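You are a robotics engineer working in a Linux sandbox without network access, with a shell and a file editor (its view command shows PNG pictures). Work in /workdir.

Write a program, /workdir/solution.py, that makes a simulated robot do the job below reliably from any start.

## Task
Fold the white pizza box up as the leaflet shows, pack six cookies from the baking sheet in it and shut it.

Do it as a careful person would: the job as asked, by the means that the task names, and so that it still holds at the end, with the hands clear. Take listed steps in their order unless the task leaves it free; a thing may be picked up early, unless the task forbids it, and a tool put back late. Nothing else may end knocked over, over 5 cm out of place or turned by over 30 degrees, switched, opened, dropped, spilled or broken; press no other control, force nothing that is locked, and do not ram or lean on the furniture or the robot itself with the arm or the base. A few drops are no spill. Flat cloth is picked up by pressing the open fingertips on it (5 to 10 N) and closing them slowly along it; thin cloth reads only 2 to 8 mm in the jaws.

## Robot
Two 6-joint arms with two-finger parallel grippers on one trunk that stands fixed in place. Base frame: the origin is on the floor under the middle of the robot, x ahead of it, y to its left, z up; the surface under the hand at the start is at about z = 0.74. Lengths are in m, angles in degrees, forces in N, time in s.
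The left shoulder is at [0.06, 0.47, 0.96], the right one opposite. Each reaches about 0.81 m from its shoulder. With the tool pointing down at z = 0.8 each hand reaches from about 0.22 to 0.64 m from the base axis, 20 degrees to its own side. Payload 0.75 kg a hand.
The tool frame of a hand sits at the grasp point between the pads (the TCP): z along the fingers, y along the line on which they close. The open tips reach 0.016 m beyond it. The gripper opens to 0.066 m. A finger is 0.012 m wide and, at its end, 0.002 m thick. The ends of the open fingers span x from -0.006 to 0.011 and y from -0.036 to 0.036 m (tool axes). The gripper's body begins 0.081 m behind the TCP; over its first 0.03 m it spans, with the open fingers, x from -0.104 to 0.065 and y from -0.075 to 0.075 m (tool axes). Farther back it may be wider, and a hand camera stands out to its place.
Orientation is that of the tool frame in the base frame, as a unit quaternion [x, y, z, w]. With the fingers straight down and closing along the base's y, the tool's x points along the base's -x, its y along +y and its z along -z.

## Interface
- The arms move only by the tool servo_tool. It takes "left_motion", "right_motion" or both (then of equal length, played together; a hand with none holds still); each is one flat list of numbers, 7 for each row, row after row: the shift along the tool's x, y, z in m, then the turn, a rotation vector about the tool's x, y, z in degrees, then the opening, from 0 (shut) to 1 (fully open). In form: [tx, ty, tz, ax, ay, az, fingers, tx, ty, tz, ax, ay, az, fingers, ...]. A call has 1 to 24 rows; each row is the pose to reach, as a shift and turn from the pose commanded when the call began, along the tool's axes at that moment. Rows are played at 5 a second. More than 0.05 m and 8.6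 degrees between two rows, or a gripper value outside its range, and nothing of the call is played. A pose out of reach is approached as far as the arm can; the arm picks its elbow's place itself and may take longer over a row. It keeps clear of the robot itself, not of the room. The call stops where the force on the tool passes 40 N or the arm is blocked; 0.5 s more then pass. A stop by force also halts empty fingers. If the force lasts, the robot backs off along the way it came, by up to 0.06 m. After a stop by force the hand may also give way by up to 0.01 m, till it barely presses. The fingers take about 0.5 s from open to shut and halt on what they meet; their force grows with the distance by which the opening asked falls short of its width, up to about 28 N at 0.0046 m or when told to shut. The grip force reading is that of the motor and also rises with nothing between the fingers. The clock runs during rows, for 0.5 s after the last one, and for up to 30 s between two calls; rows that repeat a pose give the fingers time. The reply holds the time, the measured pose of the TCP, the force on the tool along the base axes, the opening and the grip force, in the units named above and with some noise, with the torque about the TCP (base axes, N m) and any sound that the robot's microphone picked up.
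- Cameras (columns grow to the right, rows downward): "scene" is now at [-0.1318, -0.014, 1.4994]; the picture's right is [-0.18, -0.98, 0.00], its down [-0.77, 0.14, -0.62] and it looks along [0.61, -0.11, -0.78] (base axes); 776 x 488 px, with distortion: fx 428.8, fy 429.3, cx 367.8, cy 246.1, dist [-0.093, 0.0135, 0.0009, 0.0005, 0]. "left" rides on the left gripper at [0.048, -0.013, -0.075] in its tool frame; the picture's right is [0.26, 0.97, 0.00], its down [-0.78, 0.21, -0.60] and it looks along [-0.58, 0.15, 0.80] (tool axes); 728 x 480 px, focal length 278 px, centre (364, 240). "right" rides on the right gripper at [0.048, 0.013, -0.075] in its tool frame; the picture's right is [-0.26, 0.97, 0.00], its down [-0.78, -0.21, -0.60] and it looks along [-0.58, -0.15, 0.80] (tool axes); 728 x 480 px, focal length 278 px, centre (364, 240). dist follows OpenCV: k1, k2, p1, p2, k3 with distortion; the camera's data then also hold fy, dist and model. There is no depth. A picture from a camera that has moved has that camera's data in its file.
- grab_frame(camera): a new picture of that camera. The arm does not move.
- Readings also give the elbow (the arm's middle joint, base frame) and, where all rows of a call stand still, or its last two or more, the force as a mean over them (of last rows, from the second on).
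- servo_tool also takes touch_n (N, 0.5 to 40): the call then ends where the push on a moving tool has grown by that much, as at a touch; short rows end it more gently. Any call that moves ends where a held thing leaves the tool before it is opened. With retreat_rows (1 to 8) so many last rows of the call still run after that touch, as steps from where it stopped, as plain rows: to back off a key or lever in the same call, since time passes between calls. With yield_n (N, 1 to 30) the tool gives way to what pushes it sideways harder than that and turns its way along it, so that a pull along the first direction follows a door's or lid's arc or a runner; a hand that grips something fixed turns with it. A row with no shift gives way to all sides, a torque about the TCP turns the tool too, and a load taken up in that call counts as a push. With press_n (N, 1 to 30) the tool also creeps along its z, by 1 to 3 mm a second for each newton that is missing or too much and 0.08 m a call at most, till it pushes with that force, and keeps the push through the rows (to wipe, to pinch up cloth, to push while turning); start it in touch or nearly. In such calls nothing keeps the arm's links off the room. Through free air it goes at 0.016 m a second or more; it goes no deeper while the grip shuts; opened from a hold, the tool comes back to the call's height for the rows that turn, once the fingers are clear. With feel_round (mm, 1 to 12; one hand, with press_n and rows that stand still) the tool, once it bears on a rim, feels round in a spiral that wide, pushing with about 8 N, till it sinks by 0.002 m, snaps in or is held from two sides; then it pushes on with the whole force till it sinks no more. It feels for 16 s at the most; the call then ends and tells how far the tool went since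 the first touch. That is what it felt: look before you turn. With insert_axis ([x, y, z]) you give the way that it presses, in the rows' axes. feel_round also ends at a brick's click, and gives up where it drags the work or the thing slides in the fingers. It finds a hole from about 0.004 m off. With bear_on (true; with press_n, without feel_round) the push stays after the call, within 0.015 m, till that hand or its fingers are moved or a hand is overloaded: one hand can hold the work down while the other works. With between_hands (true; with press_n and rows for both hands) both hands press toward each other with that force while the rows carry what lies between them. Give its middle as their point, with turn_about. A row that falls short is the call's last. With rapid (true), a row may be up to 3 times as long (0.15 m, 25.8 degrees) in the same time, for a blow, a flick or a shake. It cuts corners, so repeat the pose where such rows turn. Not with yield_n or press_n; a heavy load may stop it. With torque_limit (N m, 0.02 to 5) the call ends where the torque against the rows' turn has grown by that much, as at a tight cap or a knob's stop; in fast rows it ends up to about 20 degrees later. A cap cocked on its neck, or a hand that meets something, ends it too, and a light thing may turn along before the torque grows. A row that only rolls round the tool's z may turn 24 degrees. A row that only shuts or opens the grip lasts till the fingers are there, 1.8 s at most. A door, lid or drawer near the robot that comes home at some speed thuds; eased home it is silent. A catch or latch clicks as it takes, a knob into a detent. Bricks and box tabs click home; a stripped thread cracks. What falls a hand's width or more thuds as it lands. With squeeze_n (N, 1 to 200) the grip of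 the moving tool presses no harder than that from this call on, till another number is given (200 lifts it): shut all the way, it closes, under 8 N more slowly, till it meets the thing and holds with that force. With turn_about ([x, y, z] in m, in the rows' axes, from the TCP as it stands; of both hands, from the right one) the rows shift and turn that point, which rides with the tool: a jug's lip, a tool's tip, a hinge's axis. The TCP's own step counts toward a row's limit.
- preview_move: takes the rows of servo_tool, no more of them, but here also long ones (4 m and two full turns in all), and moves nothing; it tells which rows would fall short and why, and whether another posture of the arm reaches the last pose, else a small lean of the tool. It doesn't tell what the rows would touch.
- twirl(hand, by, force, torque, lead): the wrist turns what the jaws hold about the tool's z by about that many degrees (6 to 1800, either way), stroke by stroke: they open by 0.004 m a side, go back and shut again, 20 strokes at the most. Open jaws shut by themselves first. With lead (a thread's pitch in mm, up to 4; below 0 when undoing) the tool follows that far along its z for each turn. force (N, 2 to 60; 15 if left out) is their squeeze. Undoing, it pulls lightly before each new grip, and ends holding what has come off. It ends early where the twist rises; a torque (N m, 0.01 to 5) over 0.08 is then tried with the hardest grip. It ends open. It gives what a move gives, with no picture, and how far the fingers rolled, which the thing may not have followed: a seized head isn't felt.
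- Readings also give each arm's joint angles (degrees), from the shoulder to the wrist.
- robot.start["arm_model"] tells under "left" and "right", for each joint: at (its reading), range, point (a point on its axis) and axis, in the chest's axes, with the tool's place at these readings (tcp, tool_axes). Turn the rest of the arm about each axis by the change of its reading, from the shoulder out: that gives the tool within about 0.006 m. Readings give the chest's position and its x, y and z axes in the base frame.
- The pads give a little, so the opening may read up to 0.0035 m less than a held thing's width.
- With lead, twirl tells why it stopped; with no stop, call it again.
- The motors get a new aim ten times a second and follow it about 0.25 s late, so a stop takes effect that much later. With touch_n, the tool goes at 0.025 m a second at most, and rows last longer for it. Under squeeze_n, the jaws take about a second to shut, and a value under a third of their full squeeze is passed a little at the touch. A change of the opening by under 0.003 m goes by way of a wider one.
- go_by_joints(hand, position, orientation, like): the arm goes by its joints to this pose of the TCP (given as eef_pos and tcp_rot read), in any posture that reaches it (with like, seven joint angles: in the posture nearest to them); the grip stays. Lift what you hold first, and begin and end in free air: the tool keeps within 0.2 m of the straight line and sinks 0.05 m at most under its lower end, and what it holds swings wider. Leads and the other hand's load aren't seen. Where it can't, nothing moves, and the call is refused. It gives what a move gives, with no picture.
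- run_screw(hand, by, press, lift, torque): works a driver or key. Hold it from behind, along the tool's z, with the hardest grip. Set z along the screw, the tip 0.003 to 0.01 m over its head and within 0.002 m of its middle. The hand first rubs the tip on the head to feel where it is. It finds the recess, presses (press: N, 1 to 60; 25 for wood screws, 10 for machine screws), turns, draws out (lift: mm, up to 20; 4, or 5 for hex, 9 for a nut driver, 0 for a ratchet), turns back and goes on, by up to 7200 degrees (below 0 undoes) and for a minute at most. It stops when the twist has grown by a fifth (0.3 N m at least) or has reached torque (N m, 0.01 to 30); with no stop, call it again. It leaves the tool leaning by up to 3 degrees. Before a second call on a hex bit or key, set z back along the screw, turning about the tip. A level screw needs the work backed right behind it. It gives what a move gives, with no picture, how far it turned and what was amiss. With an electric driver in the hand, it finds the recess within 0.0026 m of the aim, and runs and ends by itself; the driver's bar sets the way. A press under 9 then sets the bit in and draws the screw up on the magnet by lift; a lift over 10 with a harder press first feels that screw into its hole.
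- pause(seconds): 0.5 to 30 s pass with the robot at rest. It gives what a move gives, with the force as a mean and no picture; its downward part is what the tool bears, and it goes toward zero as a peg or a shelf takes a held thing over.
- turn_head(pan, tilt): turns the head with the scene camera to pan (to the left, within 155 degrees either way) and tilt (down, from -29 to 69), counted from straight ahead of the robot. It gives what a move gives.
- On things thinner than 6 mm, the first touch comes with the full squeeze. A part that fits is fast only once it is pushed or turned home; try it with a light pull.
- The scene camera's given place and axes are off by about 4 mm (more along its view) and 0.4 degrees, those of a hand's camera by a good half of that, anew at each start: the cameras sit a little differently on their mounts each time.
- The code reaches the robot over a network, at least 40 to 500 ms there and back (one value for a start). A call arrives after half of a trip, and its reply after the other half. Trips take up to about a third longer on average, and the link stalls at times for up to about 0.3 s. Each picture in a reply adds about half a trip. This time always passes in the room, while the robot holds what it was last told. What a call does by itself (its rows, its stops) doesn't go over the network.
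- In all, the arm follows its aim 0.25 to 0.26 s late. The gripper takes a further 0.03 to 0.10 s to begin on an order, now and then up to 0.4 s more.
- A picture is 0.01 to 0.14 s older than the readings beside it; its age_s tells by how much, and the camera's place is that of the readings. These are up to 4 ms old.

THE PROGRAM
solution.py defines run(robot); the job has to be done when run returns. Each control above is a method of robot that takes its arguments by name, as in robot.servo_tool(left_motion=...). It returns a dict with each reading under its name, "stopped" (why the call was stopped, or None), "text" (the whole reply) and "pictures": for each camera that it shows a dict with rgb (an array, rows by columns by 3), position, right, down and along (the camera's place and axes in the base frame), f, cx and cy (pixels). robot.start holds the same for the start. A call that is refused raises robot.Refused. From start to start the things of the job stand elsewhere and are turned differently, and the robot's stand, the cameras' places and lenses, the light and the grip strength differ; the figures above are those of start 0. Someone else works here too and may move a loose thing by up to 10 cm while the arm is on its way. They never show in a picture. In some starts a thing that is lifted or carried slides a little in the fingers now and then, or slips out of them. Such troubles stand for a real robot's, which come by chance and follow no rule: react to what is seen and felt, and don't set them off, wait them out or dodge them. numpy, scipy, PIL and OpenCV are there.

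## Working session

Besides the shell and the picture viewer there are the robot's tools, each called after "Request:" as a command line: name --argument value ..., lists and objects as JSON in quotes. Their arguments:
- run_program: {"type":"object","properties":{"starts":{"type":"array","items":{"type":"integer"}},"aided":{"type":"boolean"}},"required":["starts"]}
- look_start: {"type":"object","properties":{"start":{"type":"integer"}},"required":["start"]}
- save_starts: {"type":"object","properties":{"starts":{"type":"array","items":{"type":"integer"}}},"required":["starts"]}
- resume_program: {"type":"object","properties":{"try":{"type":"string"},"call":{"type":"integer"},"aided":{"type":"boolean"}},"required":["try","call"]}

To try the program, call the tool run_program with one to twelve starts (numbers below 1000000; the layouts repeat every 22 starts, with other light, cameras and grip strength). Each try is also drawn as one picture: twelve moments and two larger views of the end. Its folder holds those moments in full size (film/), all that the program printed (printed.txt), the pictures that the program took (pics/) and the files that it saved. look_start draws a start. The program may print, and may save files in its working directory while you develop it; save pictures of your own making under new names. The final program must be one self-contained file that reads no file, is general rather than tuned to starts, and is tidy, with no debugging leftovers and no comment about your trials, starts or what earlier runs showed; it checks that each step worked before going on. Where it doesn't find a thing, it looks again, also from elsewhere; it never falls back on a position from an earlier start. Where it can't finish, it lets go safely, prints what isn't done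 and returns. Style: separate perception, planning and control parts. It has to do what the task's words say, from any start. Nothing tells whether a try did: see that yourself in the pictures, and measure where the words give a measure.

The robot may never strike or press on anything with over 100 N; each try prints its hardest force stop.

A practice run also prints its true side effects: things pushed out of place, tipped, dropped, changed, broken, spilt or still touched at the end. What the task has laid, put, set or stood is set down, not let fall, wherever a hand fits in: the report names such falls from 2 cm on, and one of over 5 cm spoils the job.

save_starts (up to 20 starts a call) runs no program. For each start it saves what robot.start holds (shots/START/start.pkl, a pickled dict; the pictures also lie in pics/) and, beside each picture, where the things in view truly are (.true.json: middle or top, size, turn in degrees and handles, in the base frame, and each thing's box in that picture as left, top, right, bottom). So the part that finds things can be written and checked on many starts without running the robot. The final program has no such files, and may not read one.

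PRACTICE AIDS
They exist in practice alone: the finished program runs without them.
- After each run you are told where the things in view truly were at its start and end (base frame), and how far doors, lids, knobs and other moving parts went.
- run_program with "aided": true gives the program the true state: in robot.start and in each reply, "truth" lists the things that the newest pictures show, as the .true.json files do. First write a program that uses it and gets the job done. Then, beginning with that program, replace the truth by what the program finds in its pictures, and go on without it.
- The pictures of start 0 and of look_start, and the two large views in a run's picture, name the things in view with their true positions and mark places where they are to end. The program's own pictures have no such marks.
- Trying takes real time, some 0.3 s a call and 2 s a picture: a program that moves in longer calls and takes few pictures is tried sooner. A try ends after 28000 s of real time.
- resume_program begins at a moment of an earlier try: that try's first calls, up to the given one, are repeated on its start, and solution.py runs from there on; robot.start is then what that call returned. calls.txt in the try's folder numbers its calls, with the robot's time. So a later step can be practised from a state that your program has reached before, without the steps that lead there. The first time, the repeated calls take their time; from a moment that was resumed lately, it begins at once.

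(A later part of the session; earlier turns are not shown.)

```bash
cd /workdir; for s in 9 8 11 5 19; do ./rl 062_start$s 1 17 | grep "==\|wt=" | sed -E 's/^ *[0-9]+ #[0-9]+ //' | cut -c1-100 | sed -n '1p;3,10p'; done
```

```text
== 062_start9
l [42 -121 84] e [-6 -5 2] F [3 -6 1] w29 fw=84 wt=6 iw=5 rfe=88 lfe=90
l [43 -100 68] e [-4 2 6] F [2 -6 5] w60 fw=91 wt=28 iw=14 rfe=94
l [45 -89 44] e [-2 3 5] F [1 -3 6] w60 fw=90 wt=60 iw=23 rfe=98
l [47 -91 28] e [-0 0 2] F [2 -4 6] w48 fw=85 wt=89 iw=29 rfe=89
l [54 -92 20] e [8 3 -3] F [2 -4 5] w27 fw=88 wt=97 iw=50 rfe=90
l [49 -92 7] e [2 -3 -2] F [2 -3 7] w28 fw=89 wt=97 iw=60 rfe=90
l [49 -91 7] e [2 -2 -3] F [3 -5 5] w28 fw=89 wt=97 iw=60 rfe=90
l [48 -91 6] e [2 -2 -3] F [9 -14 4] w28 fw=89 wt=97 iw=59 rfe=90
== 062_start8
l [49 -123 82] e [-5 -6 0] F [5 -5 1] w30 fw=85 wt=5 iw=4 rfe=88 lfe=90
l [48 -102 69] e [-6 -0 6] F [4 -6 5] w60 fw=91 wt=29 iw=14 rfe=94
l [51 -90 43] e [-3 1 4] F [2 -4 5] w60 fw=90 wt=62 iw=23 rfe=98
l [63 -85 26] e [10 7 -1] F [3 -3 5] w48 fw=90 wt=72 iw=46 rfe=94
l [61 -94 15] e [7 2 -8] F [-5 7 1] w27 fw=88 wt=72 iw=84 rfe=89
l [60 -95 25] e [1 -1 2] F [5 -4 -2] w25 fw=87 wt=63 iw=78 rfe=89
l [53 -91 30] e [-10 1 21] F [2 -5 7] w28 fw=90 wt=61 iw=76 rfe=93
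== 062_start11
l [43 -123 83] e [-6 -7 1] F [6 -5 3] w30 fw=84 wt=5 iw=4 rfe=88 lfe=90
l [44 -103 68] e [-4 -1 5] F [5 -6 4] w60 fw=91 wt=27 iw=14 rfe=94
l [45 -89 43] e [-3 2 4] F [2 -3 6] w60 fw=90 wt=59 iw=25 rfe=97
l [57 -83 25] e [9 8 -2] F [4 -2 5] w48 fw=89 wt=76 iw=43 rfe=92
l [55 -91 19] e [7 3 -4] F [7 -6 4] w27 fw=88 wt=82 iw=66 rfe=89
l [44 -92 11] e [-5 -4 1] F [7 -7 5] w27 fw=88 wt=89 iw=67 rfe=90
l [44 -92 11] e [-5 -4 1] F [4 -6 0] w27 fw=88 wt=89 iw=67 rfe=90
== 062_start5
l [49 -119 81] e [-2 0 -1] F [3 -7 2] w30 fw=88 wt=5 iw=4 rfe=89
l [48 -104 68] e [-2 2 6] F [3 -6 5] w60 fw=91 wt=28 iw=14 rfe=94
l [49 -93 42] e [-2 2 4] F [1 -3 5] w60 fw=88 wt=64 iw=24 rfe=95
l [49 -95 30] e [-2 1 3] F [-0 -3 7] w48 fw=83 wt=86 iw=32 rfe=89
l [53 -97 19] e [1 -2 -4] F [1 -3 4] w27 fw=88 wt=94 iw=58 rfe=90
l [53 -94 10] e [2 -4 0] F [1 -6 9] w28 fw=89 wt=97 iw=58 rfe=90
l [53 -93 8] e [2 -2 -2] F [3 -13 9] w28 fw=90 wt=97 iw=58 rfe=90
l [54 -93 8] e [2 0 -2] F [3 -11 5] w28 fw=90 wt=97 iw=58 rfe=90
== 062_start19
l [49 -119 83] e [-1 -5 1] F [5 -5 2] w30 fw=85 wt=4 iw=3 rfe=88 lfe=90
l [48 -98 67] e [-2 2 4] F [3 -5 4] w60 fw=91 wt=28 iw=14 rfe=94
l [48 -87 43] e [-2 2 4] F [1 -2 5] w61 fw=87 wt=62 iw=25 rfe=94
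l [48 -87 29] e [-2 2 3] F [0 -1 7] w47 fw=82 wt=85 iw=31 rfe=89
l [51 -89 21] e [1 2 -2] F [-4 7 2] w31 fw=87 wt=80 iw=65 rfe=89
l [51 -88 31] e [-1 0 8] F [6 -8 -0] w28 fw=87 wt=79 iw=65 rfe=89
l [51 -90 20] e [-5 1 11] F [6 -10 9] w28 fw=88 wt=79 iw=69 rfe=89
```

```bash
cd /workdir; grep -n "^class \|^def \|    def " src/b_perception.py; sed -n '/^def track/,/^class /p' src/b_perception.py; sed -n '/^class Eyes/,$p' src/b_perception.py
```

```text
6:class View:
9:    def __init__(self, picture, position, axes, slack):
27:    def straightened(self, picture):
35:    def project(self, points):
40:    def ray(self, pixels):
44:    def on_plane(self, pixels, height):
48:    def shows(self, points):
53:def sample(image, pixels):
59:def trace_blank(step=7):
63:    def trace(outline, own, creases):
82:def fence_panels():
100:def crossings(view, points, own, origins, axes):
112:def expected_edges(view, box, skip=(), masked=True):
143:def contrast(slopes, normal, cut):
150:def belief(step):
154:def profiles(view, edges, reach):
162:def reach_in(view, edges, blur):
167:def support(views, box, blur=MM, skip=()):
180:def merit(views, box, blur=MM, skip=()):
185:def bears_out(view, box, least, share):
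190:def edge_equations(view, box, blur, skip):
213:def fit_box(views, box, freedom, blurs, skip=(), play=(0.02, 0.02, 4)):
240:def search_box(view, box, radius, yaws, skip=(), count=3):
272:def locate(views, places, freedom, skip):
285:def track(views, box, guesses=(), give=3.0):
308:def angles_between(name, low, high, step=2.5):
312:def card_colour(view, box):
319:def purple(colours):
325:def pale(colours):
332:def find_discs(view, white, centre, span, cell=MM):
341:    def share(mask, inner, outer):
357:class TableMap:
363:    def __init__(self):
369:    def update(self, view, box, white, arms, cookies):
405:    def cells(self, points):
408:    def distance_to(self, mask):
413:    def near_edge(self, support, seen):
423:    def distance(self, kind, points):
429:def given_pose(picture):
434:class Calibration:
439:    def __init__(self, arm):
443:    def sight(self, angles, view):
446:        def misfit(errors):
452:    def tap(self, height):
456:    def add(self, equations, misfit):
474:class Eyes:
477:    def __init__(self, link, arms):
484:    def picture(self, camera):
487:    def hand_view(self, arm):
492:    def find_blank(self):
510:    def chart(self, view):
514:    def look(self, arm=None, guesses=(), give=3.0):
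532:    def discs_on_table(self, view):
536:    def count_cookies(self, view):
538:        def dropped(disc):
545:    def cookies_near(self, view, top, span):
551:    def sight(self, arm):
def track(views, box, guesses=(), give=3.0):
    """Find the box again in new views, of which the first is the scene camera's.

    Each entry of `guesses` lists other angles for some creases; the best of each list is taken.
    Creases that have been bent may be `give` degrees off.
    """
    skip = sorted({name for options in guesses for name in options[0]})
    freedom = {name: give if angle > 2.5 else 0.5 for name, angle in box.angles.items()}
    seen = None
    for radius, swing in ((0.03, 6), (0.14, 39)):
        if seen is None or seen.match < 0.55:
            places = search_box(views[0], box, radius, box.yaw + np.arange(-swing, swing + 1, 3), skip, 2)
            seen = locate(views, places + [seen.box if seen else box], freedom, skip)
    box, views = seen.box, seen.views
    for options in guesses:
        skip = [name for name in skip if name not in options[0]]
        box = max((box.bent(angles) for angles in options), key=lambda guess: merit(views, guess, 2 * MM, skip))
        freedom |= dict.fromkeys(options[0], 6.0)
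    box, spread = fit_box(views, box, freedom, vec(3, 2, 1, 1) * MM)
    found, shown = support(views, box, 1.5 * MM)
    return Sighting(box, views, spread, found.sum() / (shown.sum() + 8))


def angles_between(name, low, high, step=2.5):
    return [{name: angle} for angle in np.arange(low, high + step / 2, step)]


def card_colour(view, box):
    points = np.array([box.point(name, x, y + middle) for name, middle in (("bottom", 0), ("lid", 246))
                       for x in range(-60, 61, 20) for y in range(-60, 61, 20)])
    colours = sample(view.rgb, view.project(points)[0][:, None])[:, 0][view.shows(points)]
    return np.percentile(colours, 70, axis=0) if len(colours) > 10 else None


def purple(colours):
    """Whether colours, given as shares of the card's, are those of icing."""
    red, green, blue = np.moveaxis(colours, -1, 0)
    return (blue > 1.45 * green) & (red > 1.1 * green) & (blue > 0.25)


def pale(colours):
    return (colours.min(-1) > 0.7) & (colours.min(-1) > 0.77 * colours.max(-1))


Disc = namedtuple("Disc", "top filled on_white")


def find_discs(view, white, centre, span, cell=MM):
    """Iced cookie tops in the level square round `centre`, the best seen first."""
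    line = np.arange(-span, span, cell)
    grid = centre + np.stack(np.broadcast_arrays(line[:, None], line[None], 0), -1)
    colours = sample(view.rgb, view.project(grid)[0]) / white
    iced = cv2.morphologyEx(purple(colours).astype(np.float32), cv2.MORPH_CLOSE, np.ones((3, 3)))
    near = np.arange(-0.04, 0.04 + cell / 2, cell)
    radius = np.hypot(near[:, None], near[None])

    def share(mask, inner, outer):
        ring = ((radius >= inner) & (radius < outer)).astype(np.float32)
        return cv2.filter2D(mask.astype(np.float32), -1, ring / ring.sum(), borderType=cv2.BORDER_CONSTANT)

    icing = COOKIE_RADIUS - 1.5 * MM
    filled = share(iced, 0, icing)
    worth = cv2.GaussianBlur(filled - 0.8 * share(iced, icing + MM, icing + 6 * MM), (0, 0), 1)
    on_white = share(pale(colours), icing + 6 * MM, 0.04)
    discs = []
    while worth.max() > 0.4:
        i, j = np.unravel_index(worth.argmax(), worth.shape)
        discs.append(Disc(grid[i, j], filled[i, j], on_white[i, j]))
        cv2.circle(worth, (int(j), int(i)), round(1.5 * COOKIE_RADIUS / cell), 0, -1)
    return discs


class TableMap:
class Eyes:
    """Takes the pictures, and keeps what is known of the box, the cookies, the table and the arms' errors."""

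    def __init__(self, link, arms):
        self.link, self.arms = link, arms
        self.table = TableMap()
        self.calibrations = {arm: Calibration(arm) for arm in arms}
        self.box = self.scene_pose = self.white = None
        self.cookies, self.strangers = [], []

    def picture(self, camera):
        return self.link.call("grab_frame", camera=camera)["pictures"][camera]

    def hand_view(self, arm):
        picture = self.picture(arm.hand)
        angles = arm.angles(picture)
        return View(picture, *arm.camera_pose(angles, arm.errors), (2 * MM, 0.3)), angles

    def find_blank(self):
        """Search the table for the flat blank, and set the scene camera's place by it."""
        picture = self.picture("scene")
        view = View(picture, *given_pose(picture), (4 * MM, 0.4))
        places = search_box(view, Box(0.4, -0.1, 0), 0.3, range(0, 360, 3), count=5)
        seen = locate([view], places, {}, ())
        if seen.match < 0.65 or support(seen.views, seen.box)[1].sum() < 120:
            return False
        view = seen.views[0]
        self.box, _ = fit_box([view], seen.box, {}, vec(1, 1) * MM)
        self.scene_pose = view.position, view.axes
        self.white = card_colour(view, self.box)
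        discs = self.discs_on_table(view)
        self.cookies = [disc.top for disc in discs if disc.on_white > 0.12]
        self.strangers = [disc.top for disc in discs if disc.on_white <= 0.12]
        self.chart(view)
        return True

    def chart(self, view):
        bodies = np.concatenate([arm.outline() for arm in self.arms])
        self.table.update(view, self.box, self.white, bodies, self.cookies)

    def look(self, arm=None, guesses=(), give=3.0):
        """Update the box from the scene camera and, if an arm is given, from that hand's too."""
        views = [View(self.picture("scene"), *self.scene_pose, (0.5 * MM, 0.03))]
        if arm:
            view, angles = self.hand_view(arm)
            views.append(view)
        seen = track(views, self.box, guesses, give)
        if seen.match < 0.5:
            raise Setback("the box does not look as expected")
        for name in (next(iter(options[0])) for options in guesses):
            if seen.spread[name] > 4:
                raise Setback(f"the {name} cannot be seen")
        self.box = seen.box
        self.chart(seen.views[0])
        if arm and bears_out(seen.views[1], seen.box, 25, 0.5):
            self.calibrations[arm].sight(angles, seen.views[1])
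        return seen

    def discs_on_table(self, view):
        centre = vec(0.45, self.box.y + 0.2, TABLE + 4 * MM + COOKIE_HEIGHT)
        return [disc for disc in find_discs(view, self.white, centre, 0.42, 2 * MM) if disc.filled > 0.55]

    def count_cookies(self, view):
        """The cookies' tops: discs on the sheet's paper, in the box, or dropped where no other disc lay."""
        def dropped(disc):
            return (disc.filled > 0.8 and self.box.y - 0.15 < disc.top[1] < 0.4 and disc.top[0] < 0.62
                    and all(math.dist(disc.top, other) > 0.07 for other in self.strangers))

        self.cookies = [disc.top for disc in self.discs_on_table(view)
                        if disc.on_white > 0.12 or self.box.holds(disc.top) or dropped(disc)]

    def cookies_near(self, view, top, span):
        """Cookie tops that a hand camera shows round this place, the nearest first."""
        white = self.white * np.percentile(view.rgb[::4, ::4, 1], 95) / self.white[1]
        discs = find_discs(view, white, top, span)
        return sorted((disc.top for disc in discs), key=lambda seen: math.dist(seen, top))

    def sight(self, arm):
        """Learn the errors of an arm that may still be far off, from where its camera sees the flat blank."""
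        (view, angles), calibration = self.hand_view(arm), self.calibrations[arm]
        view.slack = 0.02, 3
        doubt = 0.3 ** len(calibration.sights)
        spread = np.r_[1.5, 1.2, 1.5, 2, 2, 3.5, np.zeros(8)] * doubt
        trials = []
        for change in np.random.default_rng(0).normal(size=(int(20 + 250 * doubt), 14)) * spread:
            trial = copy.copy(view)
            trial.position, trial.axes = arm.camera_pose(angles, arm.errors + change)
            trials.append(trial)
        trials = sorted(trials, key=lambda trial: -merit([trial], self.box, 4 * MM))[:4]
        for trial in trials:
            fit_box([trial], self.box, {}, vec(9, 6, 4, 3, 2, 1, 1) * MM, play=(1e-5, 1e-5, 1e-3))
        view = max(trials, key=lambda trial: merit([trial], self.box))
        if bears_out(view, self.box, 35, 0.65):
            calibration.sight(angles, view)
```

```bash
cd /workdir; t=$(grep -n "> sweep_lid" runs/062_start9/log.txt | head -1 | cut -d: -f1); tail -n +$t runs/062_start9/log.txt | cut -c1-150 | head -50
```

```text
1459  > sweep_lid
1466    #754 r [-44 349 67] e [1 -1 -2] F [0 0 2] w0 (386,-208,181) l=-1 lf=62 llw=94
1471    #756 r [-46 224 184] e [-1 2 2] F [-5 2 -2] w0 (386,-208,181) l=3 lf=62 llw=94
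1475    #758 r [-46 89 177] e [-1 -0 -0] F [-0 1 3] w0 (386,-208,181) l=8 lf=62 llw=94 rlw=92
1478    #760 r [-45 31 124] e [-1 1 1] F [-0 1 2] w0 (386,-208,181) l=44 lf=62 llw=94
1480    #762 l [-3 -171 124] e [1 0 1] F [-4 6 -2] w0 (386,-207,181) bw=90 l=44 lf=62 llw=94 rlw=92
1483    #764 r [-45 9 90] e [-0 -1 0] F [3 2 3] w0 (386,-207,181) bw=90 l=67 lf=62 llw=94 rlw=92
1483  > tuck_lid
1488    #766 l [20 -67 129] e [-0 0 -1] F [-1 1 2] w45 (386,-207,181) bw=90 l=68 lf=62 llw=94 rlw=92
1488  look#769l m0.53 (389,-208,181)[3 -1 0] bw=91/90 l=67/68 lf=61/62 rlw=97/92 ls=96/90 | 
1493    #771 l [21 -72 133] e [-1 -1 1] F [-5 12 -0] w45 (386,-207,181) bw=90 l=68 lf=62 llw=94
1496    #774 l [23 -82 99] e [1 0 1] F [-0 5 -1] w45 (386,-207,181) l=70 lf=62 llw=94
1499    #777 r [-43 65 112] e [2 -2 -2] F [-5 -1 -3] w0 (386,-207,181) bw=90 l=70 lf=62 llw=94
1502    #780 r [-6 141 53] e [-2 -0 3] F [-2 -1 2] w60 (386,-207,181) bw=90 l=70 lf=62
1504    #783 r [-4 137 32] e [0 0 -1] F [-1 -1 2] w60 (386,-207,181) bw=90 l=70 lf=62
1507    #786 r [-2 111 37] e [2 2 -1] F [3 2 2] w60 (386,-207,181) bw=90 l=69 lf=62
1509    #789 r [-3 111 37] e [1 1 -1] F [3 2 1] w60 (386,-207,181) bw=90 l=69 lf=62
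1511    #792 l [19 -74 89] e [-3 -4 -3] F [3 -11 2] w45 (386,-207,181) bw=90 l=74 lf=78
1514    #795 l [17 -65 84] e [-4 -3 -2] F [3 -14 1] w46 (386,-207,181) bw=89 l=75 lf=101
1517    #798 l [18 -64 89] e [-4 -2 3] F [-5 9 -0] w46 (386,-207,181) bw=89 l=74 lf=101
1520    #801 l [17 -64 76] e [-3 -0 0] F [-3 -2 3] w46 (385,-207,182) bw=88 l=79 lf=102
1522    #804 l [18 -66 69] e [-2 -0 1] F [-2 -1 3] w46 (385,-207,182) bw=88 l=82 lf=99
1525    #807 l [29 -70 68] e [14 6 -1] F [-2 11 -3] w45 (382,-205,183) bw=88 l=83 lf=92
1528    #810 l [23 -80 68] e [7 5 2] F [-3 10 -1] w45 (383,-203,183) bw=87 l=84 lf=91
1531    #813 l [17 -87 54] e [1 -1 -1] F [-0 2 2] w45 (383,-203,183) bw=87 l=89 lf=89
1534    #816 l [15 -87 40] e [-2 -2 -1] F [1 -8 2] w45 (384,-202,183) bw=87 l=93 lf=86
1557    #820 l [13 -88 121] e [-1 -2 0] F [-1 1 -3] w45 (384,-202,183) bw=88 l=94 lf=86
1560    #823 r [1 144 118] e [1 -1 1] F [-0 -0 -4] w60 (384,-202,183) bw=88 l=94 lf=86
1570  look#827 m0.61 (389,-206,183)[5 -4 -0] bw=91/88 l=96/94 lf=90 rlw=97/92 ERR the lid cannot be seen | 
1570 !! shutting the lid: the lid cannot be seen
1570  look#828 m0.62 (389,-207,183)[5 -5 -0] bw=92/88 l=95/94 lf=90 rlw=97/92 ERR the lid cannot be seen | 
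1579  look#831r m0.60 (388,-208,182)[4 -6 -1] fw=97/89 bw=93/88 l=91/94 lf=90/86 rlw=97/92 ls=100/90 ERR the lid cannot be seen | 
1587  look#834r m0.62 (389,-207,183) bw=92/88 l=90/94 lf=90/86 rlw=97/92 ls=100/90 | [-1 -1 -1][-0.1 0.1 -0.0]
1587 !! Done: the box is folded, packed with six cookies and shut.
1599 end cpu 191 calls 838
```

```bash
cd /workdir; t=$(grep -n "> tuck_lid" runs/062_start5/log.txt | head -1 | cut -d: -f1); tail -n +$t runs/062_start5/log.txt | cut -c1-130 | head -22; cat runs/062_start*/log.txt runs/061_start*/log.txt | grep -o "look#[0-9]*[lr]* m0\.[0-5][0-9].*" | cut -c1-110 | sort -k2 | head -20; cat dry2.py
```

```text
1273  > tuck_lid
1278    #789 l [27 -68 128] e [2 1 0] F [-1 1 1] w48 (416,-184,181) bw=90 l=68 lf=80 llw=94 rlw=90
1278  look#792l m0.58 (416,-179,181)[0 5 0] bw=89/90 l=69/68 lf=77/80 rlw=94/90 ls=96/90 lbe=86/90 | 
1280    #794 l [26 -70 128] e [1 0 0] F [-5 11 -0] w48 (416,-184,181) bw=90 l=68 lf=80 llw=94 rlw=90
1282    #797 l [26 -81 96] e [0 0 2] F [-5 10 -1] w48 (416,-184,181) l=71 lf=80 llw=94
1284    #800 l [26 -83 93] e [0 -2 -1] F [4 -7 0] w48 (416,-184,181) l=72 lf=80 llw=94
1285    #803 r [-41 58 113] e [1 -2 -1] F [-4 -1 -3] w0 (416,-184,181) l=72 lf=80 llw=94
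1287    #806 r [-0 135 52] e [1 0 2] F [-1 -1 2] w60 (416,-184,181) bw=90 lf=80
1289    #809 r [-2 130 32] e [-1 0 -1] F [3 1 2] w60 (416,-184,181) bw=90 lf=80
1290    #812 r [-1 106 37] e [-0 2 -1] F [4 3 1] w60 (416,-183,181) bw=90 lf=80
1292    #815 r [-2 105 37] e [-1 1 -0] F [3 3 2] w60 (416,-182,181) bw=90 lf=80
1293    #818 l [21 -72 87] e [-4 -3 -2] F [4 -10 1] w48 (416,-181,181) bw=90 l=74 lf=93
1295    #821 l [21 -66 82] e [-4 -3 -0] F [5 -12 1] w48 (416,-181,181) bw=90 l=75 lf=108
1297    #824 l [21 -65 83] e [-4 -2 0] F [2 -12 1] w48 (416,-181,181) bw=90 l=75 lf=109
1298    #827 l [22 -65 75] e [-3 -0 1] F [-6 8 -1] w48 (416,-181,181) bw=89 l=78 lf=112
1300    #830 l [22 -66 71] e [-2 0 4] F [-4 4 1] w49 (415,-181,181) bw=89 l=80 lf=112
1302    #833 l [23 -73 65] e [7 4 -2] F [-5 9 -2] w48 (408,-179,182) bw=90 lf=98
1304    #836 l [26 -82 65] e [10 5 0] F [-3 10 -2] w48 (407,-179,182) bw=90 lf=95
1306    #839 l [21 -83 58] e [6 4 4] F [4 -4 9] w48 (407,-179,182) bw=90 lf=94
1308    #842 l [17 -83 59] e [-4 6 18] F [3 -2 19] w48 (412,-180,181) bw=90 lf=95
1330    #846 l [11 -93 115] e [-7 -10 -23] F [-0 1 -2] w48 (412,-180,181) bw=90 l=85 lf=94
1332    #849 r [-5 133 117] e [2 -5 -0] F [-2 -0 -3] w60 (412,-180,181) bw=85 l=72 lf=80
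look#629r m0.10 (252,-76,142)[-42 -462 -21]t37 fw=90/86 wt=56/42 iw=63/98 rs=94/87 BAD ERR the box does not lo
look#626 m0.12 (254,-72,141)[-41 -458 -22]t37 fw=90/86 wt=51/42 iw=59/98 rs=93/87 BAD ERR the box does not loo
look#632r m0.14 (243,-78,138)[-51 -464 -25]t37 fw=90/86 wt=56/42 iw=63/98 rs=94/87 BAD ERR the box does not lo
look#621r m0.14 (329,-10,149)[34 -396 -14]t37 iw=54/98 rs=97/87 BAD ERR the box does not look as expected | 
look#633 m0.17 (311,-253,183)[17 -639 20]t37 fw=54/86 wt=85/42 iw=85/98 rs=-2/87 ls=46/87 BAD ERR the box does
look#636r m0.19 (316,-188,180)[22 -574 17]t37 fw=81/86 wt=60/42 iw=66/98 rs=-2/87 ls=6/87 BAD ERR the box does
look#2256r m0.19 (327,-98,167)[-99 -208 -3]t1 fw=90 wt=79 iw=80 rs=95/81 rbe=77/86 lbe=79/84 BAD ERR the box d
look#2263r m0.19 (421,-129,217)[-5 -239 47]t1 fw=65 wt=85/45 iw=85/66 rs=-1 rbe=80/86 ls=26 BAD ERR the box do
look#2259r m0.20 (326,-99,167)[-100 -209 -3]t1 fw=69/51 wt=55/45 iw=62/66 BAD ERR the box does not look as exp
look#2260 m0.26 (297,-332,179)[-129 -442 9]t1 fw=75/51 wt=91/45 iw=89/66 rs=-2 ls=-2 BAD ERR the box does not 
look#2253 m0.26 (326,-99,167)[-100 -209 -3]t1 fw=68/51 wt=55/45 iw=62/66 rs=96/81 BAD ERR the box does not loo
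look#678r m0.35 (467,-21,152)[14 -6 -2]t4 fw=84/52 wt=1/31 iw=1/71 rs=85/80 rfe=97/86 rbe=80/87 BAD ERR the bo
look#694r m0.40 (468,-20,152)[15 -5 -2]t4 fw=41/52 wt=48/31 iw=57/71 rs=84/80 rfe=104/86 BAD ERR the box does 
look#686r m0.40 (468,-20,152)[15 -5 -2]t4 fw=42/52 wt=48/31 iw=57/71 rs=84/80 rfe=102/86 BAD ERR the box does 
look#915 m0.49 (326,-45,218)[-1 5 -0] bw=55 l=50/53 lf=76/65 ERR the box does not look as expected | 
look#878l m0.50 (338,-65,211)[-1 5 -0] bw=60/56 l=82/39 lf=81/88 rbe=87/96 rlw=90/86 ls=94/90 lbe=86/96 llw=98
look#932 m0.51 (325,-45,218)[-2 5 -0] bw=68 l=36/53 lf=75/65 BAD | 
look#752 m0.51 (391,-210,181)[5 -3 0] bw=21 l=7 lf=67/62 ls=96/90 | 
look#665l m0.51 (411,-161,164)[27 -9 -4]t7 fw=96/86 wt=72/39 iw=76/95 rs=96/87 lfe=82/89 BAD | 
look#923l m0.52 (326,-45,218)[-1 5 -0] ls=93/89 llw=96/91 | 
import sys,inspect;sys.path.insert(0,'/workdir')
from pt import *
import job
SN={v:k for k,v in SH.items()};OUT=[]
def move(a,poses,step=.03,swing=7,hold=1,**k):
    r=a.rows_for(poses,step,swing);x=r[-1];a.parked=False;a.commanded=x[:2];a.opening,a.aimed,a.drift,a.press,a.lever=x[2:];T[0]+=.2*(len(r)+hold)+.9
T=[0];rd=Arm.angles
Arm.move=move;Arm.angles=lambda a:a.aimed if hasattr(a,'aimed') else rd(a);Arm.width=lambda a:.066 if not hasattr(a,'opening') else .049 if a.opening>.03 else .008 if inspect.currentframe().f_back.f_back.f_code.co_name=='squeeze_front' else .002
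def shut(a,s=200,o=0.): a.move([a.aim()._replace(opening=o)]);return a.width()
Arm.shut=shut;Link.call=lambda *a,**k:0;Eyes.hand_view=lambda *a:[None];Eyes.cookies_near=lambda e,v,top,s:[top];Eyes.count_cookies=lambda *a:0
Eyes.look=lambda e,*a,**k:Sighting(e.box,[None,None],{},1);Eyes.sight=lambda e,arm:e.calibrations[arm].sights.append(0);Calibration.tap=lambda c,h:c.taps.append(0)
def after(name,fx):
    f=getattr(Job,name)
    def g(j,*a): r=f(j,*a);fx(j,*a);return r
    setattr(Job,name,g)
def bend(j,**k): j.eyes.box=j.box.bent({SH.get(n,n):v for n,v in k.items()})
after('stroke',lambda j,arm,l,n:bend(j,**{n:6 if l.angle<3 else 26 if l.angle<12 else .6*(l.stroke(-1.7,125,l.most_roll(arm))[2][-1]-14)}))
after('overbend',lambda j,p,n:bend(j,**{n:.6*p.option[2]}));after('flatten',lambda j,n:bend(j,**{n:95}));after('scoop_front',lambda j:bend(j,fw=43))
Job.press_front_home=lambda j:setattr(j.link,'clicks',2)
lg=Arm.let_go
def let_go(a,*x):
    lg(a,*x);f=inspect.currentframe().f_back
    if 'swung' in f.f_locals: bend(f.f_locals['self'],**{f.f_locals['name']:87})
Arm.let_go=let_go
def mc(j,take,top,put,slot): j.eyes.cookies=[c for c in j.eyes.cookies if c is not top]+[slot];OUT.append(f'{"c" if j.box.holds(slot) else "S"}{take.arm.hand[0]}{take.option[0]}/{put.option[0]}'+(f'!{take.cost:.0f}/{put.cost:.0f}' if max(take.cost,put.cost)>10 else ''))
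after('move_cookie',mc)
ap=Job.approach
def approach(j,plan,*a,**k):
    n=getattr(plan.build,'__name__','pin').replace('_poses','')
    if n!='both_ends' and(plan.cost>10 or plan.arm is j.left and n in('lever','overbend','ear','flatten')): OUT.append(f'{n}{plan.arm.hand[0].upper()}'+(f'!{plan.cost:.0f}' if plan.cost>10 else ''))
    return ap(j,plan,*a,**k)
Job.approach=approach
ar=Job.arrange
def arrange(j,c):
    b=j.box;ar(j,c)
    if j.box is not b:
        OUT.append(f'({j.box.x*1e3:.0f},{j.box.y*1e3:.0f},{j.box.yaw:.0f})')
    if j.planner.crowding(j.box)>8: OUT.append(f'crowd!{j.planner.crowding(j.box):.0f}')
Job.arrange=arrange
pe=Job.persist
def persist(j,what,done,act,tries,*a):
    w=what.replace('folding the ','').rsplit(' ',1)[0]
    if w in SN or what[:4] in('shut','pack') or 'front wall' in what: OUT.append(SN.get(w,what[:4] if what[0]!='f' else 'fw'))
    if what[:4]=='shut': OUT.append(f'{j.planner.closing_cost(j.box):.0f}')
    pe(j,what,done,act,min(tries,10),*a)
Job.persist=persist
job.print=lambda s:OUT.append('['+s[-32:]+']') if s[:4]!='Done' and '['+s[-32:]+']' not in OUT[-3:] else 0
tk=Job.tuck_lid
def tuck(j,f): p=j.planner.tuck(j.box,j.right.body());b=j.planner.backstop(j.box,p.body(j.box,3));OUT.append(f'tuck{p.option}c{p.cost:.0f} bs{b.option}c{b.cost:.0f}'.replace(', ',','));tk(j,f)
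Job.tuck_lid=tuck
rf=Job.roll_front
def roll(j): h,r,l=j.planner.roll(j.box);OUT.append(f'roll{r.option}c{h.cost:.0f}/{r.cost:.0f}/{l.cost:.0f}'.replace(', ',','));rf(j)
Job.roll_front=roll
def go(n):
    st=pickle.load(open(f'/workdir/shots/{n}/start.pkl','rb'));TT=[t for cam in('scene','left','right') for t in json.load(open(f'/workdir/shots/{n}/pics/000_{cam}.true.json'))['things']];B=[t for t in TT if t['name']=='white pizza box'][0]
    st['left_force']=st['right_force']=[0,0,20]
    def find(e):
        c=st['pictures']['scene'];v=View(c,*nominal(c),(.004,.4));e.box=Box(*B['centre'][:2],B['yaw']%360);fit_box([v],e.box,{},vec(12,8,5,3,2,1,1)*MM,play=(1e-4,1e-4,.1));e.white=card_colour(v,e.box)
        e.cookies=[np.array(c)+UP*.008 for c in {tuple(t['centre']) for t in TT if t['name']=='cookie'}];e.table.update(v,e.box,e.white,np.zeros((0,4)),e.cookies);OUT.append(f'({e.box.x*1e3:.0f},{e.box.y*1e3:.0f},{e.box.yaw:.0f})');return True
    Eyes.find_blank=find
    class Rb: start=st
    OUT.clear();T[0]=0;t0=time.time();job.run(Rb);print(n,f'{time.time()-t0:.0f}s/{T[0]:.0f}s',' '.join(OUT),flush=True)
if __name__=='__main__':
    for n in sys.argv[1:]: go(n)
```

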